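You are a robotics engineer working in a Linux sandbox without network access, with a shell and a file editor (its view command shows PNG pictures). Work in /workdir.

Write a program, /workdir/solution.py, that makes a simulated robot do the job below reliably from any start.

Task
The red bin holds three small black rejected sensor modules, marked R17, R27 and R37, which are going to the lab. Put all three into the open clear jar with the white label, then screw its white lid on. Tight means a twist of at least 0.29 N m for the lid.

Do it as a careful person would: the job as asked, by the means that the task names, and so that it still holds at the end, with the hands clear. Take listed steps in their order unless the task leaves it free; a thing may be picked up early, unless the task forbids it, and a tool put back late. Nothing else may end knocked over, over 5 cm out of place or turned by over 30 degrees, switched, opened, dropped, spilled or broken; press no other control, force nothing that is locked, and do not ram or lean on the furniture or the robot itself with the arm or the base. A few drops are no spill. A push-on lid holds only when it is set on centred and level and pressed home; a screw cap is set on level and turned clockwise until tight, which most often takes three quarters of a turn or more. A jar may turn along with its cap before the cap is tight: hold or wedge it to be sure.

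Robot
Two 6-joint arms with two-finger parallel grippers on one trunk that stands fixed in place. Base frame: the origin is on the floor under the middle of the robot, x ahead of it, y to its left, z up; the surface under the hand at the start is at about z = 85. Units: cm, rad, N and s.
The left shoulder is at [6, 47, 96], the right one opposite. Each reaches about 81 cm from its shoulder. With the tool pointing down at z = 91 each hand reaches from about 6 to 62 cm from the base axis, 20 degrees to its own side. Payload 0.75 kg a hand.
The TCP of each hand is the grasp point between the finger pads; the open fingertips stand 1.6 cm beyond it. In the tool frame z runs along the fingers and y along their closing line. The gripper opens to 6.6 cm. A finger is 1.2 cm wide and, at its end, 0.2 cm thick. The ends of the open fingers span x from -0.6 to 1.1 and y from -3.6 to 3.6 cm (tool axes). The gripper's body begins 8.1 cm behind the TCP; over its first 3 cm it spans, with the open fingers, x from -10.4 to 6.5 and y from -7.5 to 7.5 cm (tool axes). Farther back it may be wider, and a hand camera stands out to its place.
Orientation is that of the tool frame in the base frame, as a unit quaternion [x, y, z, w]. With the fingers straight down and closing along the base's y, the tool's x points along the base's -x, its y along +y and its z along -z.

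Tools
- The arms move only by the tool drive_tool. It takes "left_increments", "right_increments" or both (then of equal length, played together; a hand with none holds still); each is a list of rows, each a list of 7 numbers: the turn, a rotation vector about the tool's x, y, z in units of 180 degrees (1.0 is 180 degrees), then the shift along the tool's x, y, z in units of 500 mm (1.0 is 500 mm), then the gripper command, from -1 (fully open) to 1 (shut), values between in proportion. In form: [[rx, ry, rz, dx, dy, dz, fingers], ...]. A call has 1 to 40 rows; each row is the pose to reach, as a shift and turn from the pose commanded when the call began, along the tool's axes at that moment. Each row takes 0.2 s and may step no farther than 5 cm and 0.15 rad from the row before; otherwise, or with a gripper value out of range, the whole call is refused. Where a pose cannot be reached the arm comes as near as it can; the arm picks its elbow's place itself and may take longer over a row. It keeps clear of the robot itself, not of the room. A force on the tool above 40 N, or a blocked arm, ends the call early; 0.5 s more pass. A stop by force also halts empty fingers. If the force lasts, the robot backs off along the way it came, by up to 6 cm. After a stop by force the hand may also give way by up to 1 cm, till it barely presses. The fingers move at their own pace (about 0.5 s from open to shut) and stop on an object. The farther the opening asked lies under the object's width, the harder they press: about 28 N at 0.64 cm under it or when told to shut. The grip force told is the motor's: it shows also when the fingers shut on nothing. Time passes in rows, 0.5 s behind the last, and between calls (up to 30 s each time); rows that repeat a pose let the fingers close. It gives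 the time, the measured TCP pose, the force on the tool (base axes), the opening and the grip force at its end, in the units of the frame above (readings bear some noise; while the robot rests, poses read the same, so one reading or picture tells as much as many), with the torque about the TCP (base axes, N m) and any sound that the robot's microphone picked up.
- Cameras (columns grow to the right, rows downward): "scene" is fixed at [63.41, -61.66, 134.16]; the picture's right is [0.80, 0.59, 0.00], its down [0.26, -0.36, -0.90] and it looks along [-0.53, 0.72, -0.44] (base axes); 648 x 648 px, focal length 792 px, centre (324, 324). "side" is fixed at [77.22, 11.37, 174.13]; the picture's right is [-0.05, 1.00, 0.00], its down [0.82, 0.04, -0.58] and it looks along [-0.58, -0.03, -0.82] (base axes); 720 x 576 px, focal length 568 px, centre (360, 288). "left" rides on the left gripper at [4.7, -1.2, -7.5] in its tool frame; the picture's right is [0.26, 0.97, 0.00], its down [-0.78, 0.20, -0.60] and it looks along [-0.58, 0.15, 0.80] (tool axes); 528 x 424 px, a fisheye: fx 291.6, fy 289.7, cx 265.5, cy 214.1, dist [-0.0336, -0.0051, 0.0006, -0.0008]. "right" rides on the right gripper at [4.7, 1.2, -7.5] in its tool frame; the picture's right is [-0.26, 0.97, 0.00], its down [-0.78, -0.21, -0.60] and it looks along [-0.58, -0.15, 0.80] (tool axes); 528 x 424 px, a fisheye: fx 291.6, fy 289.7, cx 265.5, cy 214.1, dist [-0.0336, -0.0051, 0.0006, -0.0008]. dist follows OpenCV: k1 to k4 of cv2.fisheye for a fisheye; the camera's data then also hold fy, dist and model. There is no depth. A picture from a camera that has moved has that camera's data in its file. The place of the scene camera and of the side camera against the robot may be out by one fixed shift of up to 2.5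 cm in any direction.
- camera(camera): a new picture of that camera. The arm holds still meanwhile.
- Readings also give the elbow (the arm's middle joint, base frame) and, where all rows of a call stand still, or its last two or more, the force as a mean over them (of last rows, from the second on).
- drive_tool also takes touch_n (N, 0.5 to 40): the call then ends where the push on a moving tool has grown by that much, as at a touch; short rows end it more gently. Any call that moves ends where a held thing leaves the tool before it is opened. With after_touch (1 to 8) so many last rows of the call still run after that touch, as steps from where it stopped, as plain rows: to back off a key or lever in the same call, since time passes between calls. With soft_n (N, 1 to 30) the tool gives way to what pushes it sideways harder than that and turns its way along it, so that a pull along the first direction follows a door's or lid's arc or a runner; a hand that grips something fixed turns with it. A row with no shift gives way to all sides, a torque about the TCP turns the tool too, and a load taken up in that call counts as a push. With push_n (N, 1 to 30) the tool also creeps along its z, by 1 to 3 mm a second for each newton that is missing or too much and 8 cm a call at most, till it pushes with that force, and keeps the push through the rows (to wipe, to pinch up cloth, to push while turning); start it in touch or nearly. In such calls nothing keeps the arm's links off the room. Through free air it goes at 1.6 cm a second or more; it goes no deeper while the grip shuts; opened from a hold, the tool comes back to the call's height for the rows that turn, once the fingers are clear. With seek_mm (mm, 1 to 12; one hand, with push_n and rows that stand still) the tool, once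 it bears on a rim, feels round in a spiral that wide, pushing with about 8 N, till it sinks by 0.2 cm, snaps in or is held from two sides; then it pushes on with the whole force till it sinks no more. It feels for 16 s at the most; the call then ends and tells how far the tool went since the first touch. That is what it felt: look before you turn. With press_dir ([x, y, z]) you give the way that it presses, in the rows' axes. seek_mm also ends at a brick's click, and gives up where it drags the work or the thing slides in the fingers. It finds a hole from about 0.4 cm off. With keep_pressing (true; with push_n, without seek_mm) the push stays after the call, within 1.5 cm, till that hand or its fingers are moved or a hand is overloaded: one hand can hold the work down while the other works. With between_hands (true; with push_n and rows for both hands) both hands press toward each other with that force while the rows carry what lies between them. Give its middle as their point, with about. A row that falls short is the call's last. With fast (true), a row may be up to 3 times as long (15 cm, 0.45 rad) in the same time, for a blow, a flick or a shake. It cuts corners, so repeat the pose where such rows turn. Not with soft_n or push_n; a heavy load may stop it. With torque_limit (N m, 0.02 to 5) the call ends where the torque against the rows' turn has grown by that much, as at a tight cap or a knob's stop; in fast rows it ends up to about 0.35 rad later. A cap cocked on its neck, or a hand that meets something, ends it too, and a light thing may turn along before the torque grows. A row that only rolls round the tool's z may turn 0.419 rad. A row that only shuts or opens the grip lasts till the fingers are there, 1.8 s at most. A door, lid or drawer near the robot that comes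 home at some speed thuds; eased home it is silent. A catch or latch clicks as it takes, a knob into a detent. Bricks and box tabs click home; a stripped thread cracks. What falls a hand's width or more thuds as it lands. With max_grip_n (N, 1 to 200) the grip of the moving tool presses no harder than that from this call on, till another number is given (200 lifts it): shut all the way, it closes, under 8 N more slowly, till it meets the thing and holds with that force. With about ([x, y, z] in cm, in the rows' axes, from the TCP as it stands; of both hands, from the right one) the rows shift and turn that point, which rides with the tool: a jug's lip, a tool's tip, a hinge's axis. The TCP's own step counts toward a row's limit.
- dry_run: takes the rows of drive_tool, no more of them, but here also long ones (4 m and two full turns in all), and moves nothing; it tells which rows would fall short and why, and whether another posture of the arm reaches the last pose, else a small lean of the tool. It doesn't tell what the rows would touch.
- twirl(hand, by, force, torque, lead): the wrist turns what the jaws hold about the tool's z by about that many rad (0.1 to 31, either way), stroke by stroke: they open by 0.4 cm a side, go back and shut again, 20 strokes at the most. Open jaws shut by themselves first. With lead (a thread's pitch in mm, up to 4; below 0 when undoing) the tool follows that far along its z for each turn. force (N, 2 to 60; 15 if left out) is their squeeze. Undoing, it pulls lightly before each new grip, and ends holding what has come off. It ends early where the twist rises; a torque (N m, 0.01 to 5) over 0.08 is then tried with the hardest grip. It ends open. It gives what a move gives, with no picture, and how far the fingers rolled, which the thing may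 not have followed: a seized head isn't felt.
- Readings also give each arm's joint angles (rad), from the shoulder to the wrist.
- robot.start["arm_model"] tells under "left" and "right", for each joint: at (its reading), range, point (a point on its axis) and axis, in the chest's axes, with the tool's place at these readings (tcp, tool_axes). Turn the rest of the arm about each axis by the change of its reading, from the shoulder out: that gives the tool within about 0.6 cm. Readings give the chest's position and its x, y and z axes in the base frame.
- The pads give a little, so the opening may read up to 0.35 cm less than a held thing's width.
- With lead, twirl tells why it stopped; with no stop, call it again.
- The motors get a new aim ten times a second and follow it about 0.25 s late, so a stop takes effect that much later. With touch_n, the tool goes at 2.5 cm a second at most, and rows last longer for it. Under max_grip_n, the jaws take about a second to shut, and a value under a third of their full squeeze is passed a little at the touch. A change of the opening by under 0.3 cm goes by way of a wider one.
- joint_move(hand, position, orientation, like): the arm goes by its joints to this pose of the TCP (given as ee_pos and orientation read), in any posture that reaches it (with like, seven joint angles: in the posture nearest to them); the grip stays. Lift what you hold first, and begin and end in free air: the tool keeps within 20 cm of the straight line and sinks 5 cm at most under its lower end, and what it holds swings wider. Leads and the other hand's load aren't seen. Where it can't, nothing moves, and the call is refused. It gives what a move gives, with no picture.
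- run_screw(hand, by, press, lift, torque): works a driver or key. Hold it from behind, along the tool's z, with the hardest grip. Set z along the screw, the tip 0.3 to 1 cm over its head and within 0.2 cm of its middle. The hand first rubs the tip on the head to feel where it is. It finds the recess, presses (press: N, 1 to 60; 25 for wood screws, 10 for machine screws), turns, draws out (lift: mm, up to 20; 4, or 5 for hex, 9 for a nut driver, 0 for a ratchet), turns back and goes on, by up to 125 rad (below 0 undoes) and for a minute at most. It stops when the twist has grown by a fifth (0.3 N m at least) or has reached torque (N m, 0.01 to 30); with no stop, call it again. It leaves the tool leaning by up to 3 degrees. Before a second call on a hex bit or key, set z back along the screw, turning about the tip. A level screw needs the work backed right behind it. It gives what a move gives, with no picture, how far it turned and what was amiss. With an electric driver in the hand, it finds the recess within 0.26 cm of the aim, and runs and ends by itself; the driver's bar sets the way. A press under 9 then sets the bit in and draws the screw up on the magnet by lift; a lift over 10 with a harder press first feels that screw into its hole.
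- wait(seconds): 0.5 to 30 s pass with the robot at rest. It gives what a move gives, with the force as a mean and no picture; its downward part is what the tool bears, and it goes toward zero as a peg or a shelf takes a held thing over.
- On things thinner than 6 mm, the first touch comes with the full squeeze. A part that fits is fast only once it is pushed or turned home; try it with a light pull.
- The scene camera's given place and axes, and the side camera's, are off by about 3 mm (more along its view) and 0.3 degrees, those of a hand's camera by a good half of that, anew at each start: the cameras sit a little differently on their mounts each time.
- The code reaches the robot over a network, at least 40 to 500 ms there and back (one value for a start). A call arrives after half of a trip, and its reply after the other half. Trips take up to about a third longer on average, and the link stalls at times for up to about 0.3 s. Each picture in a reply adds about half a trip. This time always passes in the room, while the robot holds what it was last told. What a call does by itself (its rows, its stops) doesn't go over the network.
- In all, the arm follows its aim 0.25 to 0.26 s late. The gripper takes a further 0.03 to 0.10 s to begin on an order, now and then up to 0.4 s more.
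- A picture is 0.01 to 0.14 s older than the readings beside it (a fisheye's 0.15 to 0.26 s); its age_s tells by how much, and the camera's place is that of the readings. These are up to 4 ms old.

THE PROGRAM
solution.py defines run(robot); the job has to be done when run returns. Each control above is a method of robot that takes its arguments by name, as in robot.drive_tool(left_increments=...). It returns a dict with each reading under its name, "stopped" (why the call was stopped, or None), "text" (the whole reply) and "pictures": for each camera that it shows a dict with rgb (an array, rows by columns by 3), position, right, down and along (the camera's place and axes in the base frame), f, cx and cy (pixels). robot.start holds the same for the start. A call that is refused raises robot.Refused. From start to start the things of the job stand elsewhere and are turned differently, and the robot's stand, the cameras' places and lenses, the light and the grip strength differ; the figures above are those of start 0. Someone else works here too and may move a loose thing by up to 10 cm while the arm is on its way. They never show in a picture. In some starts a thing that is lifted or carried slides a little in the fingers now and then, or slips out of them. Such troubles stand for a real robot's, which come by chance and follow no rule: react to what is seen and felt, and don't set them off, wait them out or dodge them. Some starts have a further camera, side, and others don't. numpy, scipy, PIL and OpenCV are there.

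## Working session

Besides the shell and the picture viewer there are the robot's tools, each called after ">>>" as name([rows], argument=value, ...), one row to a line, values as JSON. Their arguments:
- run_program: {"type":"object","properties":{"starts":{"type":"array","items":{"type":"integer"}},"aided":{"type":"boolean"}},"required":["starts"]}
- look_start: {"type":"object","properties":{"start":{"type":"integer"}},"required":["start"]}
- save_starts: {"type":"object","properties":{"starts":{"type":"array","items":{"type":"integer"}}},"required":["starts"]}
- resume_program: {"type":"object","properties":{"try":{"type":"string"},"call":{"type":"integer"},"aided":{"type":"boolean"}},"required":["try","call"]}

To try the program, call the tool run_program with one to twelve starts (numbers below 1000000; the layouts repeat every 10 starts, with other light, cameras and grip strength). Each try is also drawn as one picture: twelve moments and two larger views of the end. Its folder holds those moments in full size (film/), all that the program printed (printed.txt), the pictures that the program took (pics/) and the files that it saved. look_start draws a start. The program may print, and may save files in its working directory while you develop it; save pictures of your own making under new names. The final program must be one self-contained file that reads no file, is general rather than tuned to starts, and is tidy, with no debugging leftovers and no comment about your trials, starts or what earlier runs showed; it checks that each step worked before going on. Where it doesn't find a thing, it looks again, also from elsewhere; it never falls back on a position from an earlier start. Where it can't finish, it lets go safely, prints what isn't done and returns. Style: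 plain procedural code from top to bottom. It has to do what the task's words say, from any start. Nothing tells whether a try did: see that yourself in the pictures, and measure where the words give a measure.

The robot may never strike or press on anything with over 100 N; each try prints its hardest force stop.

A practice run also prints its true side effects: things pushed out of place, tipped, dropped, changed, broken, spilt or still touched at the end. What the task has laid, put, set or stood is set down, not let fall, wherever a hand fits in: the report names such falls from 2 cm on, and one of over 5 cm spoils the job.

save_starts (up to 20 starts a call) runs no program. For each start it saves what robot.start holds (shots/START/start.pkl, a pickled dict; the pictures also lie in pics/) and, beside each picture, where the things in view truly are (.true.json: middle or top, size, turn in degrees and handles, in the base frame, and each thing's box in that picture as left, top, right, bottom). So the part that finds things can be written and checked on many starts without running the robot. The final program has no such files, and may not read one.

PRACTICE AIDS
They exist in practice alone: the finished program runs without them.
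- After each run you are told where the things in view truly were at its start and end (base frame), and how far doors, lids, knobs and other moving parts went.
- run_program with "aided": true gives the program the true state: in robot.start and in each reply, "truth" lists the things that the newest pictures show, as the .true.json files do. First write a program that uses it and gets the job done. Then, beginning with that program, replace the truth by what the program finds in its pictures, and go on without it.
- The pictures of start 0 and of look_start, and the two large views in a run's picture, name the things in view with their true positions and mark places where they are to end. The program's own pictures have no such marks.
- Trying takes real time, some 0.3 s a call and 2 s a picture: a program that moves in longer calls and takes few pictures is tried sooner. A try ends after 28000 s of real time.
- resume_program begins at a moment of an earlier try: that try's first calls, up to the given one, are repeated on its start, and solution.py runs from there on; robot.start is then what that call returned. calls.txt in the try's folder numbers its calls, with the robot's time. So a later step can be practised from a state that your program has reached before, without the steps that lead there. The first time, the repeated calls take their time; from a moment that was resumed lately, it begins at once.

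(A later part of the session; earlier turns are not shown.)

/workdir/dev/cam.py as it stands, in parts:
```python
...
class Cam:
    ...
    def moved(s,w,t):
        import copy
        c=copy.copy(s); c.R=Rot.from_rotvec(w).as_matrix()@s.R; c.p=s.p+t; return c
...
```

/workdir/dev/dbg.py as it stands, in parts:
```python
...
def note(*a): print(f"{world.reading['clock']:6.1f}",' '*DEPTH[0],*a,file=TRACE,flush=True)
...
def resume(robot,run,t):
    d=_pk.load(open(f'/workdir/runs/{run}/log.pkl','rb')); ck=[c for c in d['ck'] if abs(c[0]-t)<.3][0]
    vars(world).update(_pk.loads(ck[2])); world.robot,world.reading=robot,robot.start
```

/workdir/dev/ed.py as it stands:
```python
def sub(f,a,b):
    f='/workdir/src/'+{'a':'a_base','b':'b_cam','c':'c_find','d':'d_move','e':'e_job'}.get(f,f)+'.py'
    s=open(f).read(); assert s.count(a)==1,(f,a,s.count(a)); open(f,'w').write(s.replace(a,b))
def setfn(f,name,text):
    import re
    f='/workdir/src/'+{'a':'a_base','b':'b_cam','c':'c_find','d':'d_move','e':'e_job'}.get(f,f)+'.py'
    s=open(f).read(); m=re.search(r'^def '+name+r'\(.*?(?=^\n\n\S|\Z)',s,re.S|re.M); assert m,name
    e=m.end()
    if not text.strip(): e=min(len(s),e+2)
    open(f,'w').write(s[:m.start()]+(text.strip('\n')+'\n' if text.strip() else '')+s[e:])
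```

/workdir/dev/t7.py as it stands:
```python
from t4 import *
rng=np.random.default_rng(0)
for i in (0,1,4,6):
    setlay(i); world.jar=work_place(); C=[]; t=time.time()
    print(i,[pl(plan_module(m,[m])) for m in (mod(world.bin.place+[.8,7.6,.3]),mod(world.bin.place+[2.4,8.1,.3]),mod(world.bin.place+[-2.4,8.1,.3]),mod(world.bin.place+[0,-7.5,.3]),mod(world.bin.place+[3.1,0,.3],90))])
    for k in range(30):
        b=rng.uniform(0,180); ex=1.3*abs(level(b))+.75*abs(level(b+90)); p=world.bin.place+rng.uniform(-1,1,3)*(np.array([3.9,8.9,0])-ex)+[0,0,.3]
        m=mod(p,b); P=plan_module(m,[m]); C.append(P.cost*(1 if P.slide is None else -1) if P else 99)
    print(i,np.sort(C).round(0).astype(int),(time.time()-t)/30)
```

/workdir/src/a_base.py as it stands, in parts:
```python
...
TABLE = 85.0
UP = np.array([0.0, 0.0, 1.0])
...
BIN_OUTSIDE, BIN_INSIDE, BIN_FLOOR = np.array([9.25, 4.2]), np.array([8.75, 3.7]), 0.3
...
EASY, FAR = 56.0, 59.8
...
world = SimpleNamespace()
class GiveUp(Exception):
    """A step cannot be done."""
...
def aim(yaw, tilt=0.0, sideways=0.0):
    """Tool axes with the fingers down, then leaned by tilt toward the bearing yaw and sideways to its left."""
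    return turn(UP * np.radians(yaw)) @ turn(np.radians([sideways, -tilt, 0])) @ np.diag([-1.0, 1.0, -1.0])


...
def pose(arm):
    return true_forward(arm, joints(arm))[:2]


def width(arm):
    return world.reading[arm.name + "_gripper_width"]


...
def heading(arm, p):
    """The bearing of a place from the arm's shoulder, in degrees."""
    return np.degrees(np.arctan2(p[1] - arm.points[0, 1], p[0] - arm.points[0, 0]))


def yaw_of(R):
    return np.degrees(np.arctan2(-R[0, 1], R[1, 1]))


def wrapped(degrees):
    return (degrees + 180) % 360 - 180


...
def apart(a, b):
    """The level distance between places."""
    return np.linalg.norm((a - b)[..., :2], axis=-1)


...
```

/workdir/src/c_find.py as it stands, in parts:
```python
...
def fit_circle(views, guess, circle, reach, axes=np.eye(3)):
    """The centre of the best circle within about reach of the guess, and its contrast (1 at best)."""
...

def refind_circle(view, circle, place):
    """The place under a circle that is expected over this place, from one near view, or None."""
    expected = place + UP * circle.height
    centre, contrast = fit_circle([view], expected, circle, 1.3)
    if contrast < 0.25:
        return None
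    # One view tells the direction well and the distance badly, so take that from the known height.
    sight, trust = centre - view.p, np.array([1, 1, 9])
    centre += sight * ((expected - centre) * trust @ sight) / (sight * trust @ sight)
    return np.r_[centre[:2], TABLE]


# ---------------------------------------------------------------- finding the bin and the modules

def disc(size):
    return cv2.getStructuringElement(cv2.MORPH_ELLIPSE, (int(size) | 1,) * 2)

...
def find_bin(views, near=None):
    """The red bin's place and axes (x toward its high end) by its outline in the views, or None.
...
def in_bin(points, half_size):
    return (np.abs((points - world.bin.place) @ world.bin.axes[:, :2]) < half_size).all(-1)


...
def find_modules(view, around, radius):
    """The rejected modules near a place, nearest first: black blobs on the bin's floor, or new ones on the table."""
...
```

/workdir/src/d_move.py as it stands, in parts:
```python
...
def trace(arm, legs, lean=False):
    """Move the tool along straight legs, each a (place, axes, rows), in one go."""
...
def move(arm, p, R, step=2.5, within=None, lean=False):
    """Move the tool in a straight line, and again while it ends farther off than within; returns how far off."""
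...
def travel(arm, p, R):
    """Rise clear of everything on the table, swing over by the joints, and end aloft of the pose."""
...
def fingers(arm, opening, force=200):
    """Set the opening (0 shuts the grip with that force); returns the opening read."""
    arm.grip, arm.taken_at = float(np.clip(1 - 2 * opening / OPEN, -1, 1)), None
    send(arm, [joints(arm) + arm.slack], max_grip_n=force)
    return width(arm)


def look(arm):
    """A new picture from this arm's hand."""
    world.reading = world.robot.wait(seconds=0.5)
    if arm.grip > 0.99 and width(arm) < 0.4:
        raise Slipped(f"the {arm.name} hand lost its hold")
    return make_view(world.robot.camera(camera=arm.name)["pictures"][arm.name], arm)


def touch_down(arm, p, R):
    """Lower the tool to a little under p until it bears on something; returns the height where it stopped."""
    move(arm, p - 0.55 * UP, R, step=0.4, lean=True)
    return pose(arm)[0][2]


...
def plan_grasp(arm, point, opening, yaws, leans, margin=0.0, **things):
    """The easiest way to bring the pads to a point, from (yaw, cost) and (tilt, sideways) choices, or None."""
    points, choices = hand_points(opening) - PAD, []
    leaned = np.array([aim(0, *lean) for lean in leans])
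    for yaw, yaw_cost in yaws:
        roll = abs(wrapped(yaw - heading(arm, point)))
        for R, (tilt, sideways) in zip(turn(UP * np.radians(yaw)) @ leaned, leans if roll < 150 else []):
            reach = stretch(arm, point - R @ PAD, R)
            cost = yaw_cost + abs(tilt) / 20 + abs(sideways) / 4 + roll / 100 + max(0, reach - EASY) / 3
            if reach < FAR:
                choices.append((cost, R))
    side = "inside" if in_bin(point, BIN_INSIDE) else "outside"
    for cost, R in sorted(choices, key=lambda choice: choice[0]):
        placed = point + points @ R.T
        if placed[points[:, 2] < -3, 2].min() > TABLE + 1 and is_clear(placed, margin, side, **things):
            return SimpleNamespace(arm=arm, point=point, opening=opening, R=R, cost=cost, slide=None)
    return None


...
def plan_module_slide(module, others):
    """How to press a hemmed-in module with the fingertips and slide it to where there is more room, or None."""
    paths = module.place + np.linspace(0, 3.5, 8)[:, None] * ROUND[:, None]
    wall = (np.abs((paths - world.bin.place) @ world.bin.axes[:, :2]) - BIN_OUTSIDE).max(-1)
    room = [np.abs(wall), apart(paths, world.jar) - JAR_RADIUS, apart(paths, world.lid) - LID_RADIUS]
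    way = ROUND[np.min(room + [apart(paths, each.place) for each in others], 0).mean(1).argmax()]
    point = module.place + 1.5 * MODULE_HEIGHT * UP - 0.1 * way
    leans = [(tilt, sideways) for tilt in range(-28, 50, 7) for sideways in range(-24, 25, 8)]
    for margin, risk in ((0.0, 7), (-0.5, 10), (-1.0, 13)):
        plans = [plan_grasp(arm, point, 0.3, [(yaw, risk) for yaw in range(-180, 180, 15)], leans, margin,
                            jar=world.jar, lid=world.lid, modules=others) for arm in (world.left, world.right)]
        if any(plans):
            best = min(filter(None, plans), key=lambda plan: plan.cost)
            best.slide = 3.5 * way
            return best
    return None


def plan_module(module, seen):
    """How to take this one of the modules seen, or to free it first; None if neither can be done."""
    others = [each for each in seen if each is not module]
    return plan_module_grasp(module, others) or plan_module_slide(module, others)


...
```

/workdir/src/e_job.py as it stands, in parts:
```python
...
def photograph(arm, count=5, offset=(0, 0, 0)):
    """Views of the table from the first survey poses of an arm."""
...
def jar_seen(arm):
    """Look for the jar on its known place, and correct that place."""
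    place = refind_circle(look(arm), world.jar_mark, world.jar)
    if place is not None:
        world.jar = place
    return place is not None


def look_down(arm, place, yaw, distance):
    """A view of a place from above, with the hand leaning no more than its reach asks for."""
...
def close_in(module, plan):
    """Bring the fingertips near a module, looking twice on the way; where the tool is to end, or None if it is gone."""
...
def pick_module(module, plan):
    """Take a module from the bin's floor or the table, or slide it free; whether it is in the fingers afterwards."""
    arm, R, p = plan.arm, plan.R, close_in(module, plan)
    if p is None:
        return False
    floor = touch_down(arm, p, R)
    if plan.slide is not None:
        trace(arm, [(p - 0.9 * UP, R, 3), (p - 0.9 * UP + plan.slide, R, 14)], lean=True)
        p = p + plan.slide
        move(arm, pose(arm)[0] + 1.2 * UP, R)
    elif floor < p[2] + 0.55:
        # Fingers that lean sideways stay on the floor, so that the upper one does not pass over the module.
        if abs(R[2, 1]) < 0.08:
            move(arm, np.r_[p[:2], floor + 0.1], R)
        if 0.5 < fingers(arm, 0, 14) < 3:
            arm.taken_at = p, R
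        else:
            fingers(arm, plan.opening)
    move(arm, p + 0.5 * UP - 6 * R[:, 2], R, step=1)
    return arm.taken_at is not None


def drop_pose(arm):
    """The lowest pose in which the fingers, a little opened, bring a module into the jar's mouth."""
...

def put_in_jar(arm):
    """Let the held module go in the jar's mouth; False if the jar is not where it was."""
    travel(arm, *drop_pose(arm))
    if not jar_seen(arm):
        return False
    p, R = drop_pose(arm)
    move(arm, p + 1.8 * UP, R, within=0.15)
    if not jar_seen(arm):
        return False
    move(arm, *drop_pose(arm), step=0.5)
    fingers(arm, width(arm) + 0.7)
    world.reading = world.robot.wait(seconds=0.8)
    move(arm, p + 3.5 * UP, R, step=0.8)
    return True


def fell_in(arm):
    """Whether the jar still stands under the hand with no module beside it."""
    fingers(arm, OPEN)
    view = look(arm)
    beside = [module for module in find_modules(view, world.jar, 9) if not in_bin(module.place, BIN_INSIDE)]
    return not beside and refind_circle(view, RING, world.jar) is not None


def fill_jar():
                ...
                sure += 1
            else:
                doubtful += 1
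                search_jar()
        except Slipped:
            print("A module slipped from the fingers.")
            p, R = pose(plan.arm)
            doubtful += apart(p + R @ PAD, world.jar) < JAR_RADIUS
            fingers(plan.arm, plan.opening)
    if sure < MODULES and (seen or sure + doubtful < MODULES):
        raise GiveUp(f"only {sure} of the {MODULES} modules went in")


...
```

```bash
cd /workdir && cat > /tmp/e.py <<'EOF'
import sys; sys.path.insert(0,'/workdir/dev')
from ed import *
setfn('e','modules_in_bin','''
def modules_in_bin():
    """Look into the bin with the nearer hand, and follow the bin if it has been moved."""
    for _ in range(4):
        arm, before = min(world.left, world.right, key=lambda arm: apart(world.bin.place, arm.points[1])), world.bin
        across = yaw_of(before.axes) + 90
        yaw = min(across, across + 180, key=lambda yaw: abs(wrapped(yaw - heading(arm, before.place))))
        view = look_down(arm, before.place, yaw, 24)
        found = find_bin([view], near=before)
        world.bin = found or find_bin(photograph(world.right, 4) + photograph(world.left, 4)) or before
        if found and apart(found.place, before.place) < 1.5:
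            return [module for module in find_modules(view, found.place, 12) if in_bin(module.place, BIN_INSIDE)]
    raise GiveUp("the red bin was lost from sight")
''')
EOF
python /tmp/e.py
cat > dev/x2.py <<'EOF'
def _run(robot):
    resume(robot,'022_start20',424.4)
    arm=world.left
    m=modules_in_bin()[0]; R=aim(0,7,8)
    print(R[:,2])
    for d,way in ((.15,-1),(.3,-1),(.45,-1),(.3,1),(.6,-1)):
        plan=SimpleNamespace(arm=arm,point=m.place+1.35*UP,opening=.3,R=R,cost=0,slide=None)
        p=close_in(m,plan); floor=touch_down(arm,p,R); p=np.r_[p[:2],floor]
        move(arm,p+.6*UP,R)
        trace(arm,[(p-d*UP,R,4)],lean=True); note('pressed',pose(arm)[0]-p)
        trace(arm,[(p-d*UP+[0,2*way,0],R,10)],lean=True); note('slid',d,pose(arm)[0]-p)
        move(arm,pose(arm)[0]+1.2*UP,R)
        move(arm,pose(arm)[0]-5*R[:,2],R); fingers(arm,4.2); m=find_modules(look(arm),m.place,6)[0]
EOF
dev/mk x2
```

```text
(no output)
```

>>> resume_program(try="022_start20", call=151, aided=true)

```text
start 20: the program ran to its end; ended at 603 s after 107 calls; force stops 0; side effects: none; picture: runs/027_start20/film.png
truly, at the start (base frame, cm): rejected sensor module middle [41.1, 7.6, 85.7], turned -90.0 degrees; nozzle tip jar middle [43.5, -12.0, 89.4], turned -2.0 degrees; rejected sensor module middle [41.2, 3.6, 85.7], turned -90.0 degrees; rejected sensor module middle [41.3, -0.4, 85.7], turned -90.0 degrees; lid middle [35.0, -29.0, 85.7], turned -90.0 degrees; red reject bin middle [41.2, 3.0, 87.5], turned -90.0 degrees; hex key middle [53.2, -21.0, 85.2], turned -70.0 degrees; foam swab middle [59.5, -17.3, 85.4], turned -75.0 degrees; green module tray middle [56.0, -36.0, 85.4], turned -90.0 degrees; sensor module middle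 [60.0, -30.6, 85.7], turned -90.0 degrees; sensor module middle [60.0, -34.2, 85.7], turned -90.0 degrees; top drawer middle [39.4, 9.6, 70.6], slid to 0.0 (shut 0.0, open 38.0); sensor module middle [60.0, -37.8, 85.7], turned -90.0 degrees
truly, at the end (base frame, cm): rejected sensor module middle [42.5, 8.3, 86.0], turned -167.0 degrees; nozzle tip jar middle [32.4, -16.2, 89.4], turned 0.0 degrees; rejected sensor module middle [33.2, -16.6, 85.8], turned 39.0 degrees; rejected sensor module middle [32.3, -17.2, 87.0], turned -141.0 degrees; red reject bin middle [41.2, 3.2, 87.5], turned -90.0 degrees; top drawer middle [39.4, 9.6, 70.6], slid to 0.0 (shut 0.0, open 38.0); lid middle [35.0, -29.0, 85.7], turned -90.0 degrees; black shim plate middle [62.9, 27.2, 85.1], turned -90.0 degrees; hex key middle [53.2, -21.0, 85.2], turned -70.0 degrees; foam swab middle [59.5, -17.3, 85.4], turned -75.0 degrees; middle drawer middle [38.8, 9.7, 53.3], slid to 0.0 (shut 0.0, open 38.0); green module tray middle [56.0, -36.0, 85.4], turned -90.0 degrees; sensor module middle [60.0, -30.6, 85.7], turned -90.0 degrees; sensor module middle [56.0, -48.1, 85.7], turned -90.0 degrees
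truly, parts that move: top drawer slides from 0 (shut) to 380 (open) mm: 0 at the start, 0 to 0 on the way, 0 at the end; middle drawer slides from 0 (shut) to 380 (open) mm: 0 at the start, 0 to 0 on the way, 0 at the end; left station flow knob turns from 0 (shut) to 270 (open) degrees: 0 at the start, 0 to 0 on the way, 0 at the end
[ 0.12  0.14 -0.98]
```

```bash
cd /workdir && grep -E "TRUTH (mod|bin)|pressed|slid|touch_down|\*\*" runs/027_start20/trace.txt | cut -c1-150
```

```text
 422.6    TRUTH mod [42.1, 10.5, 85.7] -92.0 0
 422.6    TRUTH mod [33.2, -16.6, 85.8] 39.0 180
 422.6    TRUTH mod [32.3, -17.2, 87.0] -141.0 85
 422.6    TRUTH bin [41.2, 3.0, 87.5] -90.0 0
 442.5  touch_down left [42.53 10.6  87.92] R(0,11,8) = 87.89 -> [-0.   -0.25 -0.02]
 446.5  pressed [ 0.05 -0.07  0.02]
 449.8  slid 0.15 [ 0.08 -1.96 -0.  ]
 477.7  touch_down left [42.6  10.6  87.92] R(0,11,8) = 87.97 -> [ 0.05 -0.16  0.05]
 481.7  pressed [-0.03  0.03 -0.04]
 485.0  slid 0.3 [-0.04 -1.8  -0.01]
 491.1  TRUTH mod [42.2, 8.9, 85.7] -87.0 0
 513.7  touch_down left [42.62  8.97 87.92] R(0,11,8) = 87.90 -> [-0.08 -0.1  -0.02]
 517.6  pressed [ 0.09 -0.05  0.07]
 520.9  slid 0.45 [-0.06 -1.96 -0.29]
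 527.0  TRUTH mod [42.1, 8.1, 86.0] -166.0 90
 550.5  touch_down left [42.93  8.28 87.92] R(0,11,8) = 88.51 -> [ 0.2  -0.34  0.59]
 554.5  pressed [ 0.07 -0.01  0.03]
 557.9  slid 0.3 [-0.01  1.72  0.05]
 563.9  TRUTH mod [42.1, 10.0, 86.0] -142.0 90
 588.7  touch_down left [42.92 10.21 87.92] R(0,11,8) = 88.48 -> [ 0.13 -0.41  0.57]
 592.6  pressed [-0.01 -0.11 -0.02]
 596.1  slid 0.6 [ 0.29 -1.78  0.08]
 602.1  TRUTH mod [42.5, 8.3, 86.0] -167.0 90
```

```bash
cd /workdir && cat > /tmp/e.py <<'EOF'
import sys; sys.path.insert(0,'/workdir/dev')
from ed import *
sub('d','UP - 0.1 * way','UP - 0.35 * way')
sub('d','best.slide = 3.5 * way','best.slide = 2.8 * way')
sub('d','np.linspace(0, 3.5, 8)[:, None]','np.linspace(0, 2.8, 8)[:, None]')
sub('d','''            cost = yaw_cost + abs(tilt) / 20 + abs(sideways) / 4 + roll / 100 + max(0, reach - EASY) / 3
''','''            cost = yaw_cost + (abs(tilt) + abs(sideways) * (0.5 + 1.7 * opening)) / 20 + roll / 100
''')
sub('d','choices.append((cost, R))','choices.append((cost + max(0, reach - EASY) / 3, R))')
sub('e','''        trace(arm, [(p - 0.9 * UP, R, 3), (p - 0.9 * UP + plan.slide, R, 14)], lean=True)
        p = p + plan.slide
        move(arm, pose(arm)[0] + 1.2 * UP, R)
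''','''        # Pressed only lightly, the module slides and the bin stays.
        p = np.r_[p[:2], floor - 0.4]
        move(arm, p + UP, R)
        trace(arm, [(p, R, 4), (p + plan.slide, R, 14)], lean=True)
        p = p + plan.slide
        move(arm, p + 1.6 * UP, R)
''')
EOF
python /tmp/e.py
cat > dev/x2.py <<'EOF'
def _run(robot):
    resume(robot,'022_start20',424.4)
    for i in range(4):
        seen=modules_in_bin()
        if not seen: break
        plan=plan_module(seen[0],seen)
        if pick_module(seen[0],plan): put_in_jar(plan.arm); fell_in(plan.arm); break
EOF
dev/mk x2; cd dev; python t7.py
```

```text
0 ['l(-91,22,8)c8.9s55.9o0.3', 'l(-15,24,24)c12.0s57.6o0.3', 'l(-89,22,-8)c12.2s57.0o0.3', 'r(90,0,0)c5.6s56.5o3.7', 'l(-0,20,0)c6.5s54.9o3.7']
0 [-9 -9 -8  1  1  1  1  2  3  3  3  3  4  4  4  4  4  4  5  5  5  5  6  6  6  6  7  7  8 10] 1.8253065665562949
1 ['l(5,32,23)c10.8s59.3o0.3', 'l(-78,28,24)c13.5s59.6o0.3', 'l(-90,11,8)c14.3s56.0o0.3', 'l(-47,29,-8)c10.0s59.3o0.3', 'l(-0,28,0)c7.8s58.8o3.7']
1 [-12 -11 -10  -9  -9  -9  -9  -8  -8  -8   3   4   4   5   6   6   6   6   6   7   8   8   8   8   9   9  10  10  10  12] 1.3959156036376954
4 ['l(-90,21,0)c8.7s56.2o0.3', 'l(-15,24,24)c11.4s56.1o0.3', 'l(-2,25,24)c11.9s55.9o0.3', 'l(-75,14,0)c8.3s57.0o0.3', 'l(-0,20,0)c6.4s52.7o3.7']
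4 [-9 -8 -8  0  1  1  1  1  2  2  2  3  3  3  3  3  3  3  4  4  5  5  5  5  6  7  7  7  8 12] 0.9812845786412557
6 ['l(-0,24,24)c8.5s49.5o0.3', 'l(-15,24,24)c11.3s48.7o0.3', 'l(-75,28,0)c11.8s49.0o0.3', 'l(-90,0,0)c5.5s53.5o3.7', 'l(-0,20,0)c6.4s45.3o3.7']
6 [-9 -8 -8  0  1  1  1  1  2  2  2  2  2  2  2  3  3  3  4  4  4  5  5  6  6  6  6  7  9 10] 1.0238739649454753
```

>>> resume_program(try="022_start20", call=151, aided=true)

```text
start 20: the program ran to its end; ended at 535 s after 57 calls; force stops 0; side effects: none; picture: runs/028_start20/film.png
truly, at the start (base frame, cm): rejected sensor module middle [41.1, 7.6, 85.7], turned -90.0 degrees; nozzle tip jar middle [43.5, -12.0, 89.4], turned -2.0 degrees; rejected sensor module middle [41.2, 3.6, 85.7], turned -90.0 degrees; rejected sensor module middle [41.3, -0.4, 85.7], turned -90.0 degrees; lid middle [35.0, -29.0, 85.7], turned -90.0 degrees; red reject bin middle [41.2, 3.0, 87.5], turned -90.0 degrees; hex key middle [53.2, -21.0, 85.2], turned -70.0 degrees; foam swab middle [59.5, -17.3, 85.4], turned -75.0 degrees; green module tray middle [56.0, -36.0, 85.4], turned -90.0 degrees; sensor module middle [60.0, -30.6, 85.7], turned -90.0 degrees; sensor module middle [60.0, -34.2, 85.7], turned -90.0 degrees; top drawer middle [39.4, 9.6, 70.6], slid to 0.0 (shut 0.0, open 38.0); sensor module middle [60.0, -37.8, 85.7], turned -90.0 degrees
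truly, at the end (base frame, cm): rejected sensor module middle [31.9, -15.4, 86.5], turned -153.0 degrees; nozzle tip jar middle [32.4, -16.2, 89.4], turned 0.0 degrees; rejected sensor module middle [33.3, -16.6, 85.8], turned 41.0 degrees; rejected sensor module middle [32.6, -17.7, 86.9], turned -139.0 degrees; lid middle [35.0, -29.0, 85.7], turned -90.0 degrees; red reject bin middle [41.2, 3.3, 87.5], turned -90.0 degrees; hex key middle [53.2, -21.0, 85.2], turned -70.0 degrees; foam swab middle [59.5, -17.3, 85.4], turned -75.0 degrees; green module tray middle [56.0, -36.0, 85.4], turned -90.0 degrees; sensor module middle [60.0, -30.6, 85.7], turned -90.0 degrees; sensor module middle [60.0, -34.2, 85.7], turned -90.0 degrees; sensor module middle [60.0, -37.8, 85.7], turned -90.0 degrees; top drawer middle [39.4, 9.6, 70.6], slid to 0.0 (shut 0.0, open 38.0); sensor module middle [60.0, -41.4, 85.7], turned -90.0 degrees; sensor module middle [52.0, -48.1, 85.7], turned -90.0 degrees; sensor module middle [52.0, -51.7, 85.7], turned -90.0 degrees
truly, parts that move: top drawer slides from 0 (shut) to 380 (open) mm: 0 at the start, 0 to 0 on the way, 0 at the end; middle drawer slides from 0 (shut) to 380 (open) mm: 0 at the start, 0 to 0 on the way, 0 at the end
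```

```bash
cd /workdir && SKIP="plan_grasp|travel|view|fingers|look_down|modules_in_bin|close_in|circle" dev/tr 028_start20 modules_in_bin | cut -c1-150
```

```text
 422.6 TRUTH mod [42.1, 10.5, 85.7] -92.0 0
 422.6 TRUTH jar [32.4, -16.2, 89.4] 0.0 0
 422.6 TRUTH mod [33.2, -16.6, 85.8] 39.0 180
 422.6 TRUTH mod [32.3, -17.2, 87.0] -141.0 85
 422.6 TRUTH bin [41.2, 3.0, 87.5] -90.0 0
 422.6 TRUTH lid [35.0, -29.0, 85.7] -90.0 0
 422.6 find_bin = <[41.54 3.37]> 
 422.6 find_modules <> [41.54 3.37] 12 = [<[42.29 10.76 85.3 ] 0.00>] 
 422.6 plan_module <[42.29 10.76 85.3 ] 0.00> = <left [42.46 11.06 86.65] R(-90,14,0) o0.3 c8.2 [-1.4 -2.42 0. ]> 
 422.6 pick_module <[42.29 10.76 85.3 ] 0.00> <left [42.46 11.06 86.65] R(-90,14,0) o0.3 c8.2 [-1.4 -2.42 0. ]>
 435.5 find_modules <> [42.29 10.76 85.3 ] 6 = [<[42.25 10.69 85.3 ] 0.00>] 
 439.0 move left [42.43 9.33 92.06] R(-90,14,0) = 0.24 -> [-0.14 0.08 0.18]
 440.2 find_modules <> [42.25 10.69 85.3 ] 6 = [<[42.26 10.61 85.3 ] 178.15>] 
 450.0 move left [42.44 10. 89.16] R(-90,14,0) = 0.12 -> [-0.11 0.02 0.02]
 452.4 move left [42.44 10.34 87.25] R(-90,14,0) = 0.58 -> [ 0.09 -0.05 0.57]
 452.4 touch_down left [42.44 10.34 87.8 ] R(-90,14,0) = 87.82 -> [ 0.09 -0.05 0.02]
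 454.1 move left [42.44 10.34 88.42] R(-90,14,0) = 0.24 -> [ 0.07 -0.01 0.22]
 460.9 move left [41.04 7.92 89.02] R(-90,14,0) = 0.21 -> [ 0.03 0.04 -0.2 ]
 463.8 move left [41.04 6.47 93.74] R(-90,14,0) = 0.27 -> [ 0.12 -0. 0.24]
 463.8 pick_module = False
 467.5 move left [39.82 7.99 98.13] R(-90,14,0) = 0.68 -> [-0.03 -0.04 -0.68]
 476.6 TRUTH mod [40.9, 8.2, 85.7] -93.0 0
 476.6 find_bin = <[41.54 3.37]> 
 476.6 find_modules <> [41.54 3.37] 12 = [<[41.17 8.4 85.3 ] 177.40>] 
 476.6 plan_module <[41.17 8.4 85.3 ] 177.40> = <left [41.17 8.4 85.75] R(-3,3,3) o2.6 c1.2 None> 
 476.6 pick_module <[41.17 8.4 85.3 ] 177.40> <left [41.17 8.4 85.75] R(-3,3,3) o2.6 c1.2 None>
 483.5 find_modules <> [41.17 8.4 85.3 ] 6 = [<[41.15 8.37 85.3 ] 175.76>] 
 488.8 move left [41.44 8.06 91.39] R(-3,3,3) = 0.20 -> [ 0.03 0.11 -0.16]
 490.1 find_modules <> [41.15 8.37 85.3 ] 6 = [<[41.22 8.39 85.3 ] 176.99>] 
 496.0 move left [41.51 8.25 88.38] R(-3,3,3) = 0.10 -> [ 0.04 -0.08 0.04]
 498.3 move left [41.51 8.32 86.43] R(-3,3,3) = 0.59 -> [-0.03 -0.09 0.59]
 498.3 touch_down left [41.51 8.32 86.98] R(-3,3,3) = 87.01 -> [-0.03 -0.09 0.04]
 500.2 move left [41.51 8.32 87.11] R(-3,3,3) = 0.11 -> [-0.05 0.01 -0.1 ]
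 504.7 move left [41.5 8.01 93.47] R(-3,3,3) = 0.49 -> [ 0.15 0.01 -0.47]
 504.7 pick_module = True
 504.7 put_in_jar left
 506.8 move left [41.65 8.02 98.3 ] R(-2,3,3) = 0.34 -> [ 0.02 -0.03 0.34]
 516.4 TRUTH mod [32.0, -16.1, 96.6] -160.0 50
 516.4 TRUTH bin [41.2, 3.3, 87.5] -90.0 0
 522.3 move left [ 32.45 -15.53 97.13] R(-67,50,0) = 0.12 -> [ 0.09 -0.05 -0.07]
 523.6 TRUTH mod [32.6, -16.3, 95.9] -159.0 50
 526.6 move left [ 32.46 -15.55 95.33] R(-67,50,0) = 0.24 -> [0.03 0.05 0.23]
 532.2 move left [ 32.45 -15.53 98.83] R(-67,50,0) = 0.24 -> [-0.15 0.04 -0.18]
 532.2 put_in_jar = True
 532.2 fell_in left
 534.8 TRUTH mod [31.9, -15.4, 86.5] -153.0 31
 534.8 TRUTH mod [32.6, -17.7, 86.9] -139.0 74
 534.8 find_modules <> [ 32.72 -16.19] 9 = [] 
 534.8 fell_in = True
```

```bash
cd /workdir && cat > /tmp/e.py <<'EOF'
import sys; sys.path.insert(0,'/workdir/dev')
from ed import *
setfn('c','refind_circle','''
def refind_circle(view, circle, place):
    """The place under a circle that is expected over this place, from one near view, or None."""
    for _ in range(3):
        expected = place + UP * circle.height
        centre, contrast = fit_circle([view], expected, circle, 1.3)
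        if contrast < 0.25:
            break
        # One view tells the direction well and the distance badly, so take that from the known height.
        sight, trust = centre - view.p, np.array([1, 1, 9])
        centre += sight * ((expected - centre) * trust @ sight) / (sight * trust @ sight)
        place = np.r_[centre[:2], TABLE]
        if apart(centre, expected) < 0.7:
            return place
    return None
''')
setfn('e','put_in_jar','''
def put_in_jar(arm):
    """Let the held module go in the jar's mouth; False if the jar is not where it was."""
    travel(arm, *drop_pose(arm))
    for height, step, within in ((1.8, 2.5, 0.15), (0, 0.5, 0.45)):
        if not jar_seen(arm):
            return False
        p, R = drop_pose(arm)
        move(arm, p + height * UP, R, step, within)
    if not jar_seen(arm):
        return False
    fingers(arm, width(arm) + 0.7)
    world.reading = world.robot.wait(seconds=0.8)
    move(arm, p + 3.5 * UP, R, step=0.8)
    return True
''')
sub('e','''            arm.taken_at = p, R
        else:
            fingers(arm, plan.opening)
    move(arm, p + 0.5 * UP - 6 * R[:, 2], R, step=1)
''','''            arm.taken_at = p, R
    if not arm.taken_at and plan.slide is None:
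        fingers(arm, plan.opening - 0.7)
    move(arm, p + 0.5 * UP - 6 * R[:, 2], R, step=1)
''')
sub('e',"fingers(plan.arm, plan.opening)\n    if sure","fingers(plan.arm, plan.opening)\n    if sure")
EOF
python /tmp/e.py; dev/mk
```

```text
(no output)
```

>>> run_program(starts=[32,33,34,35,36,37,38,39,40,41,42,43], aided=true)

```text
start 32: the program ran to its end; ended at 803 s after 356 calls; force stops 0; side effects: none; picture: runs/029_start32/film.png
truly, at the start (base frame, cm): rejected sensor module middle [42.9, 13.9, 85.7], turned -90.0 degrees; nozzle tip jar middle [36.8, -18.1, 89.4], turned 32.0 degrees; rejected sensor module middle [43.0, 9.9, 85.7], turned -90.0 degrees; rejected sensor module middle [43.1, 5.9, 85.7], turned -90.0 degrees; lid middle [40.0, -29.0, 85.7], turned -90.0 degrees; red reject bin middle [43.0, 9.3, 87.5], turned -90.0 degrees; hex key middle [55.0, -14.7, 85.2], turned -70.0 degrees; green module tray middle [57.8, -29.7, 85.4], turned -90.0 degrees; sensor module middle [53.8, -41.8, 85.7], turned -90.0 degrees; sensor module middle [53.8, -45.4, 85.7], turned -90.0 degrees; sensor module middle [61.8, -27.9, 85.7], turned -90.0 degrees; sensor module middle [61.8, -24.3, 85.7], turned -90.0 degrees; sensor module middle [57.8, -41.8, 85.7], turned -90.0 degrees; sensor module middle [61.8, -31.5, 85.7], turned -90.0 degrees; sensor module middle [61.8, -35.1, 85.7], turned -90.0 degrees; sensor module middle [57.8, -45.4, 85.7], turned -90.0 degrees
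truly, at the end (base frame, cm): rejected sensor module middle [36.0, -16.4, 86.1], turned 25.0 degrees; nozzle tip jar middle [36.1, -16.5, 89.4], turned 28.0 degrees; rejected sensor module middle [35.1, -15.6, 86.7], turned 132.0 degrees; rejected sensor module middle [36.3, -17.7, 86.1], turned -155.0 degrees; lid middle [36.1, -16.5, 93.4], turned -2.0 degrees; red reject bin middle [43.0, 9.3, 87.5], turned -90.0 degrees; sensor module middle [53.8, -41.8, 85.7], turned -90.0 degrees; sensor module middle [57.8, -41.8, 85.7], turned -90.0 degrees; green module tray middle [57.8, -29.7, 85.4], turned -90.0 degrees; hex key middle [55.0, -14.7, 85.2], turned -70.0 degrees
truly, parts that move: top drawer slides from 0 (shut) to 380 (open) mm: 0 at the start, 0 to 0 on the way, 0 at the end
Done: the 3 modules are in the jar, and its lid was tightened to 0.50 N m.

start 33: the program ran to its end; ended at 702 s after 321 calls; force stops 0; side effects: none; picture: runs/029_start33/film.png
truly, at the start (base frame, cm): rejected sensor module middle [47.9, 15.3, 85.7], turned -90.0 degrees; nozzle tip jar middle [40.2, -7.2, 89.4], turned 39.0 degrees; rejected sensor module middle [48.0, 11.3, 85.7], turned -90.0 degrees; rejected sensor module middle [48.1, 7.3, 85.7], turned -90.0 degrees; red reject bin middle [48.0, 10.7, 87.5], turned -90.0 degrees; lid middle [45.0, -24.0, 85.7], turned -90.0 degrees; hex key middle [60.0, -13.3, 85.2], turned -70.0 degrees
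truly, at the end (base frame, cm): rejected sensor module middle [37.5, -7.5, 85.8], turned 142.0 degrees; nozzle tip jar middle [38.4, -8.2, 89.4], turned 40.0 degrees; rejected sensor module middle [39.0, -8.3, 85.8], turned 144.0 degrees; rejected sensor module middle [38.7, -9.1, 86.7], turned -106.0 degrees; lid middle [38.4, -8.2, 93.4], turned 8.0 degrees; red reject bin middle [48.3, 10.5, 87.5], turned -90.0 degrees
truly, parts that move: top drawer slides from 0 (shut) to 380 (open) mm: 0 at the start, 0 to 0 on the way, 0 at the end
Done: the 3 modules are in the jar, and its lid was tightened to 0.53 N m.

start 34: the program ran to its end; ended at 790 s after 336 calls; force stops 0; side effects: none; picture: runs/029_start34/film.png
truly, at the start (base frame, cm): rejected sensor module middle [47.9, 16.5, 85.7], turned -90.0 degrees; nozzle tip jar middle [47.5, -14.4, 89.4], turned 76.0 degrees; rejected sensor module middle [48.0, 12.5, 85.7], turned -90.0 degrees; rejected sensor module middle [48.1, 8.5, 85.7], turned -90.0 degrees; red reject bin middle [48.0, 11.9, 87.5], turned -90.0 degrees; lid middle [45.0, -24.0, 85.7], turned -90.0 degrees; hex key middle [60.0, -12.1, 85.2], turned -70.0 degrees
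truly, at the end (base frame, cm): rejected sensor module middle [46.1, -13.5, 86.1], turned 17.0 degrees; nozzle tip jar middle [46.8, -13.8, 89.4], turned 75.0 degrees; rejected sensor module middle [45.1, -13.8, 86.7], turned -80.0 degrees; rejected sensor module middle [47.6, -14.5, 86.6], turned -79.0 degrees; lid middle [46.8, -13.8, 93.4], turned 9.0 degrees; red reject bin middle [48.1, 11.9, 87.5], turned -90.0 degrees; sensor module middle [58.8, -39.2, 85.7], turned -90.0 degrees; sensor module middle [58.8, -42.8, 85.7], turned -90.0 degrees; sensor module middle [58.8, -46.4, 85.7], turned -90.0 degrees
truly, parts that move: top drawer slides from 0 (shut) to 380 (open) mm: 0 at the start, 0 to 0 on the way, 0 at the end
Done: the 3 modules are in the jar, and its lid was tightened to 0.53 N m.

start 35: the program ran to its end; ended at 773 s after 352 calls; force stops 0; side effects: none; picture: runs/029_start35/film.png
truly, at the start (base frame, cm): rejected sensor module middle [42.9, 10.9, 85.7], turned -90.0 degrees; nozzle tip jar middle [45.7, -14.4, 89.4], turned 28.0 degrees; rejected sensor module middle [43.0, 6.9, 85.7], turned -90.0 degrees; rejected sensor module middle [43.1, 2.9, 85.7], turned -90.0 degrees; red reject bin middle [43.0, 6.3, 87.5], turned -90.0 degrees; lid middle [40.0, -24.0, 85.7], turned -90.0 degrees; hex key middle [55.0, -17.7, 85.2], turned -70.0 degrees
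truly, at the end (base frame, cm): rejected sensor module middle [36.6, -10.6, 86.7], turned 128.0 degrees; nozzle tip jar middle [37.9, -9.4, 89.4], turned 30.0 degrees; rejected sensor module middle [38.9, -9.6, 86.7], turned -15.0 degrees; rejected sensor module middle [37.1, -8.0, 86.7], turned -157.0 degrees; lid middle [37.9, -9.4, 93.4], turned -2.0 degrees; sensor module middle [53.8, -44.8, 85.7], turned -90.0 degrees; red reject bin middle [43.0, 6.2, 87.5], turned -90.0 degrees; sensor module middle [53.8, -48.4, 85.7], turned -90.0 degrees; sensor module middle [53.8, -52.0, 85.7], turned -90.0 degrees; green module tray middle [57.8, -32.7, 85.4], turned -90.0 degrees; hex key middle [55.0, -17.7, 85.2], turned -70.0 degrees; sensor module middle [57.8, -44.8, 85.7], turned -90.0 degrees
truly, parts that move: top drawer slides from 0 (shut) to 380 (open) mm: 0 at the start, 0 to 0 on the way, 0 at the end
Done: the 3 modules are in the jar, and its lid was tightened to 0.52 N m.

start 36: the program ran to its end; ended at 610 s after 282 calls; force stops 0; side effects: none; picture: runs/029_start36/film.png
truly, at the start (base frame, cm): rejected sensor module middle [42.9, 22.3, 85.7], turned -90.0 degrees; nozzle tip jar middle [34.6, -5.5, 89.4], turned 17.0 degrees; rejected sensor module middle [43.0, 18.3, 85.7], turned -90.0 degrees; rejected sensor module middle [43.1, 14.3, 85.7], turned -90.0 degrees; red reject bin middle [43.0, 17.7, 87.5], turned -90.0 degrees; lid middle [40.0, -19.0, 85.7], turned -90.0 degrees; hex key middle [55.0, -6.3, 85.2], turned -70.0 degrees; green module tray middle [57.8, -21.3, 85.4], turned -90.0 degrees; top drawer middle [44.4, 19.6, 70.6], slid to 0.0 (shut 0.0, open 38.0)
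truly, at the end (base frame, cm): rejected sensor module middle [35.2, -6.1, 85.8], turned -152.0 degrees; nozzle tip jar middle [34.6, -5.5, 89.4], turned 15.0 degrees; rejected sensor module middle [33.8, -4.5, 86.7], turned -146.0 degrees; rejected sensor module middle [33.2, -6.5, 86.7], turned -44.0 degrees; red reject bin middle [43.1, 17.6, 87.5], turned -90.0 degrees; lid middle [34.6, -5.5, 93.4], turned 6.0 degrees; sensor module middle [53.8, -37.0, 85.7], turned -90.0 degrees; sensor module middle [53.8, -33.4, 85.7], turned -90.0 degrees; sensor module middle [57.8, -37.0, 85.7], turned -90.0 degrees; sensor module middle [57.8, -33.4, 85.7], turned -90.0 degrees; black module tray middle [57.8, -38.8, 85.4], turned -90.0 degrees
truly, parts that move: top drawer slides from 0 (shut) to 380 (open) mm: 0 at the start, 0 to 0 on the way, 0 at the end
Done: the 3 modules are in the jar, and its lid was tightened to 0.46 N m.

start 37: the program ran to its end; ended at 561 s after 278 calls; force stops 0; side effects: none; picture: runs/029_start37/film.png
truly, at the start (base frame, cm): rejected sensor module middle [42.9, 21.4, 85.7], turned -90.0 degrees; nozzle tip jar middle [32.9, -9.1, 89.4], turned 1.0 degrees; rejected sensor module middle [43.0, 17.4, 85.7], turned -90.0 degrees; rejected sensor module middle [43.1, 13.4, 85.7], turned -90.0 degrees; lid middle [40.0, -19.0, 85.7], turned -90.0 degrees; red reject bin middle [43.0, 16.8, 87.5], turned -90.0 degrees; hex key middle [55.0, -7.2, 85.2], turned -70.0 degrees; green module tray middle [57.8, -22.2, 85.4], turned -90.0 degrees; sensor module middle [61.8, -16.8, 85.7], turned -90.0 degrees; foam swab middle [61.3, -3.5, 85.4], turned -75.0 degrees; sensor module middle [53.8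, -34.3, 85.7], turned -90.0 degrees; sensor module middle [61.8, -20.4, 85.7], turned -90.0 degrees
truly, at the end (base frame, cm): rejected sensor module middle [33.1, -9.7, 85.8], turned -153.0 degrees; nozzle tip jar middle [32.8, -9.2, 89.4], turned 1.0 degrees; rejected sensor module middle [31.6, -10.0, 86.1], turned 28.0 degrees; rejected sensor module middle [32.9, -9.5, 86.7], turned -154.0 degrees; lid middle [32.8, -9.2, 93.4], turned 3.0 degrees; red reject bin middle [43.2, 16.7, 87.5], turned -90.0 degrees; sensor module middle [53.8, -34.3, 85.7], turned -90.0 degrees; sensor module middle [53.8, -37.9, 85.7], turned -90.0 degrees; sensor module middle [53.8, -41.5, 85.7], turned -90.0 degrees; sensor module middle [53.8, -45.1, 85.7], turned -90.0 degrees; sensor module middle [57.8, -34.3, 85.7], turned -90.0 degrees; sensor module middle [57.8, -37.9, 85.7], turned -90.0 degrees; black module tray middle [57.8, -39.7, 85.4], turned -90.0 degrees; sensor module middle [57.8, -41.5, 85.7], turned -90.0 degrees; sensor module middle [57.8, -45.1, 85.7], turned -90.0 degrees; green module tray middle [57.8, -22.2, 85.4], turned -90.0 degrees
truly, parts that move: red main switch turns from 0 (shut) to 90 (open) degrees: 90 at the start, 90 to 90 on the way, 90 at the end; top drawer slides from 0 (shut) to 380 (open) mm: 0 at the start, 0 to 0 on the way, 0 at the end
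Done: the 3 modules are in the jar, and its lid was tightened to 0.47 N m.

start 38: the program ran to its end; ended at 581 s after 287 calls; force stops 0; side effects: none; picture: runs/029_start38/film.png
truly, at the start (base frame, cm): rejected sensor module middle [47.9, 18.2, 85.7], turned -90.0 degrees; nozzle tip jar middle [37.7, -12.8, 89.4], turned 136.0 degrees; rejected sensor module middle [48.0, 14.2, 85.7], turned -90.0 degrees; rejected sensor module middle [48.1, 10.2, 85.7], turned -90.0 degrees; lid middle [45.0, -24.0, 85.7], turned -90.0 degrees; red reject bin middle [48.0, 13.6, 87.5], turned -90.0 degrees; hex key middle [60.0, -10.4, 85.2], turned -70.0 degrees; green module tray middle [62.8, -25.4, 85.4], turned -90.0 degrees; sensor module middle [58.8, -37.5, 85.7], turned -90.0 degrees
truly, at the end (base frame, cm): rejected sensor module middle [36.8, -13.0, 85.8], turned -163.0 degrees; nozzle tip jar middle [37.9, -13.1, 89.4], turned 135.0 degrees; rejected sensor module middle [38.9, -12.8, 85.8], turned 5.0 degrees; rejected sensor module middle [38.1, -14.7, 87.5], turned -169.0 degrees; lid middle [37.9, -13.1, 93.4], turned 4.0 degrees; red reject bin middle [48.0, 13.5, 87.5], turned -90.0 degrees; sensor module middle [58.8, -37.5, 85.7], turned -90.0 degrees; sensor module middle [58.8, -41.1, 85.7], turned -90.0 degrees
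truly, parts that move: top drawer slides from 0 (shut) to 380 (open) mm: 0 at the start, 0 to 0 on the way, 0 at the end; middle drawer slides from 0 (shut) to 380 (open) mm: 0 at the start, 0 to 0 on the way, 0 at the end
Done: the 3 modules are in the jar, and its lid was tightened to 0.52 N m.

start 39: the program ran to its end; ended at 732 s after 312 calls; force stops 0; side effects: none; picture: runs/029_start39/film.png
truly, at the start (base frame, cm): rejected sensor module middle [45.5, 17.6, 85.7], turned -90.0 degrees; nozzle tip jar middle [34.4, -3.6, 89.4], turned -59.0 degrees; rejected sensor module middle [45.6, 13.6, 85.7], turned -90.0 degrees; rejected sensor module middle [45.7, 9.6, 85.7], turned -90.0 degrees; lid middle [40.0, -19.0, 85.7], turned -90.0 degrees; red reject bin middle [45.6, 13.0, 87.5], turned -90.0 degrees; hex key middle [57.6, -11.0, 85.2], turned -70.0 degrees
truly, at the end (base frame, cm): rejected sensor module middle [34.9, -9.0, 85.8], turned -161.0 degrees; nozzle tip jar middle [33.9, -8.7, 89.4], turned -70.0 degrees; rejected sensor module middle [34.5, -8.0, 86.7], turned -176.0 degrees; rejected sensor module middle [33.5, -10.0, 87.3], turned 160.0 degrees; lid middle [33.9, -8.7, 93.4], turned -8.0 degrees; red reject bin middle [45.8, 12.8, 87.5], turned -90.0 degrees; sensor module middle [56.4, -38.1, 85.7], turned -90.0 degrees; sensor module middle [56.4, -41.7, 85.7], turned -90.0 degrees
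truly, parts that move: top drawer slides from 0 (shut) to 380 (open) mm: 0 at the start, 0 to 0 on the way, 0 at the end; red main switch turns from 0 (shut) to 90 (open) degrees: 90 at the start, 90 to 90 on the way, 90 at the end
Done: the 3 modules are in the jar, and its lid was tightened to 0.55 N m.

start 40: the program ran to its end; ended at 842 s after 333 calls; force stops 0; side effects: none; picture: runs/029_start40/film.png
truly, at the start (base frame, cm): rejected sensor module middle [41.1, 7.6, 85.7], turned -90.0 degrees; nozzle tip jar middle [43.5, -12.0, 89.4], turned -2.0 degrees; rejected sensor module middle [41.2, 3.6, 85.7], turned -90.0 degrees; rejected sensor module middle [41.3, -0.4, 85.7], turned -90.0 degrees; red reject bin middle [41.2, 3.0, 87.5], turned -90.0 degrees; lid middle [35.0, -29.0, 85.7], turned -90.0 degrees; hex key middle [53.2, -21.0, 85.2], turned -70.0 degrees; top drawer middle [39.4, 9.6, 70.6], slid to 0.0 (shut 0.0, open 38.0); green module tray middle [56.0, -36.0, 85.4], turned -90.0 degrees; foam swab middle [59.5, -17.3, 85.4], turned -75.0 degrees
truly, at the end (base frame, cm): rejected sensor module middle [43.4, -11.2, 85.8], turned -138.0 degrees; nozzle tip jar middle [42.8, -12.2, 89.4], turned -1.0 degrees; rejected sensor module middle [42.3, -12.5, 86.1], turned -57.0 degrees; rejected sensor module middle [43.1, -10.8, 87.0], turned 141.0 degrees; lid middle [42.8, -12.2, 93.4], turned 3.0 degrees; hex key middle [53.2, -21.0, 85.2], turned -70.0 degrees; green module tray middle [56.0, -36.0, 85.4], turned -90.0 degrees; red reject bin middle [41.2, 3.0, 87.5], turned -90.0 degrees; sensor module middle [56.0, -48.1, 85.7], turned -90.0 degrees
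truly, parts that move: top drawer slides from 0 (shut) to 380 (open) mm: 0 at the start, 0 to 0 on the way, 0 at the end
Done: the 3 modules are in the jar, and its lid was tightened to 0.49 N m.

start 41: the program ran to its end; ended at 789 s after 353 calls; force stops 0; side effects: none; picture: runs/029_start41/film.png
truly, at the start (base frame, cm): rejected sensor module middle [50.5, 7.6, 85.7], turned -90.0 degrees; nozzle tip jar middle [43.8, -17.2, 89.4], turned -114.0 degrees; rejected sensor module middle [50.6, 3.6, 85.7], turned -90.0 degrees; rejected sensor module middle [50.7, -0.4, 85.7], turned -90.0 degrees; lid middle [45.0, -29.0, 85.7], turned -90.0 degrees; red reject bin middle [50.6, 3.0, 87.5], turned -90.0 degrees; hex key middle [62.6, -21.0, 85.2], turned -70.0 degrees
truly, at the end (base frame, cm): rejected sensor module middle [51.6, -17.2, 85.8], turned -143.0 degrees; nozzle tip jar middle [51.9, -18.0, 89.4], turned -117.0 degrees; rejected sensor module middle [53.2, -19.2, 86.7], turned -126.0 degrees; rejected sensor module middle [51.1, -18.9, 86.3], turned -137.0 degrees; lid middle [51.9, -18.0, 93.4], turned 9.0 degrees
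truly, parts that move: top drawer slides from 0 (shut) to 380 (open) mm: 0 at the start, 0 to 0 on the way, 0 at the end; middle drawer slides from 0 (shut) to 380 (open) mm: 0 at the start, 0 to 0 on the way, 0 at the end
Done: the 3 modules are in the jar, and its lid was tightened to 0.46 N m.

start 42: the program ran to its end; ended at 659 s after 322 calls; force stops 0; side effects: none; picture: runs/029_start42/film.png
truly, at the start (base frame, cm): rejected sensor module middle [42.9, 13.9, 85.7], turned -90.0 degrees; nozzle tip jar middle [36.8, -18.1, 89.4], turned 32.0 degrees; rejected sensor module middle [43.0, 9.9, 85.7], turned -90.0 degrees; rejected sensor module middle [43.1, 5.9, 85.7], turned -90.0 degrees; lid middle [40.0, -29.0, 85.7], turned -90.0 degrees; hex key middle [55.0, -14.7, 85.2], turned -70.0 degrees; green module tray middle [57.8, -29.7, 85.4], turned -90.0 degrees; red reject bin middle [43.0, 9.3, 87.5], turned -90.0 degrees; sensor module middle [61.8, -24.3, 85.7], turned -90.0 degrees; foam swab middle [61.3, -11.0, 85.4], turned -75.0 degrees; sensor module middle [61.8, -27.9, 85.7], turned -90.0 degrees; sensor module middle [53.8, -41.8, 85.7], turned -90.0 degrees
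truly, at the end (base frame, cm): rejected sensor module middle [37.7, -17.7, 85.8], turned 129.0 degrees; nozzle tip jar middle [36.9, -16.7, 89.4], turned 29.0 degrees; rejected sensor module middle [37.3, -15.6, 86.4], turned -109.0 degrees; rejected sensor module middle [35.9, -16.6, 86.6], turned -98.0 degrees; lid middle [36.9, -16.7, 93.4], turned -4.0 degrees; red reject bin middle [43.1, 9.2, 87.5], turned -90.0 degrees; sensor module middle [53.8, -41.8, 85.7], turned -90.0 degrees; sensor module middle [57.8, -41.8, 85.7], turned -90.0 degrees; green module tray middle [57.8, -29.7, 85.4], turned -90.0 degrees
truly, parts that move: top drawer slides from 0 (shut) to 380 (open) mm: 0 at the start, 0 to 0 on the way, 0 at the end; middle drawer slides from 0 (shut) to 380 (open) mm: 0 at the start, 0 to 0 on the way, 0 at the end
Done: the 3 modules are in the jar, and its lid was tightened to 0.45 N m.

start 43: the program ran to its end; ended at 774 s after 318 calls; force stops 0; side effects: none; picture: runs/029_start43/film.png
truly, at the start (base frame, cm): rejected sensor module middle [47.9, 15.3, 85.7], turned -90.0 degrees; nozzle tip jar middle [40.2, -7.2, 89.4], turned 39.0 degrees; rejected sensor module middle [48.0, 11.3, 85.7], turned -90.0 degrees; rejected sensor module middle [48.1, 7.3, 85.7], turned -90.0 degrees; lid middle [45.0, -24.0, 85.7], turned -90.0 degrees; red reject bin middle [48.0, 10.7, 87.5], turned -90.0 degrees; hex key middle [60.0, -13.3, 85.2], turned -70.0 degrees; green module tray middle [62.8, -28.3, 85.4], turned -90.0 degrees; sensor module middle [66.8, -22.9, 85.7], turned -90.0 degrees; foam swab middle [66.3, -9.6, 85.4], turned -75.0 degrees; sensor module middle [58.8, -40.4, 85.7], turned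 -90.0 degrees
truly, at the end (base frame, cm): rejected sensor module middle [37.7, -7.5, 85.8], turned -34.0 degrees; nozzle tip jar middle [38.3, -8.0, 89.4], turned 38.0 degrees; rejected sensor module middle [39.5, -9.0, 86.1], turned 38.0 degrees; rejected sensor module middle [37.6, -7.7, 86.7], turned -99.0 degrees; lid middle [38.3, -8.0, 93.4], turned 9.0 degrees; red reject bin middle [48.8, 9.8, 87.5], turned -90.0 degrees; sensor module middle [58.8, -40.4, 85.7], turned -90.0 degrees; sensor module middle [58.8, -44.0, 85.7], turned -90.0 degrees
truly, parts that move: top drawer slides from 0 (shut) to 380 (open) mm: 0 at the start, 0 to 0 on the way, 0 at the end
Done: the 3 modules are in the jar, and its lid was tightened to 0.49 N m.
```

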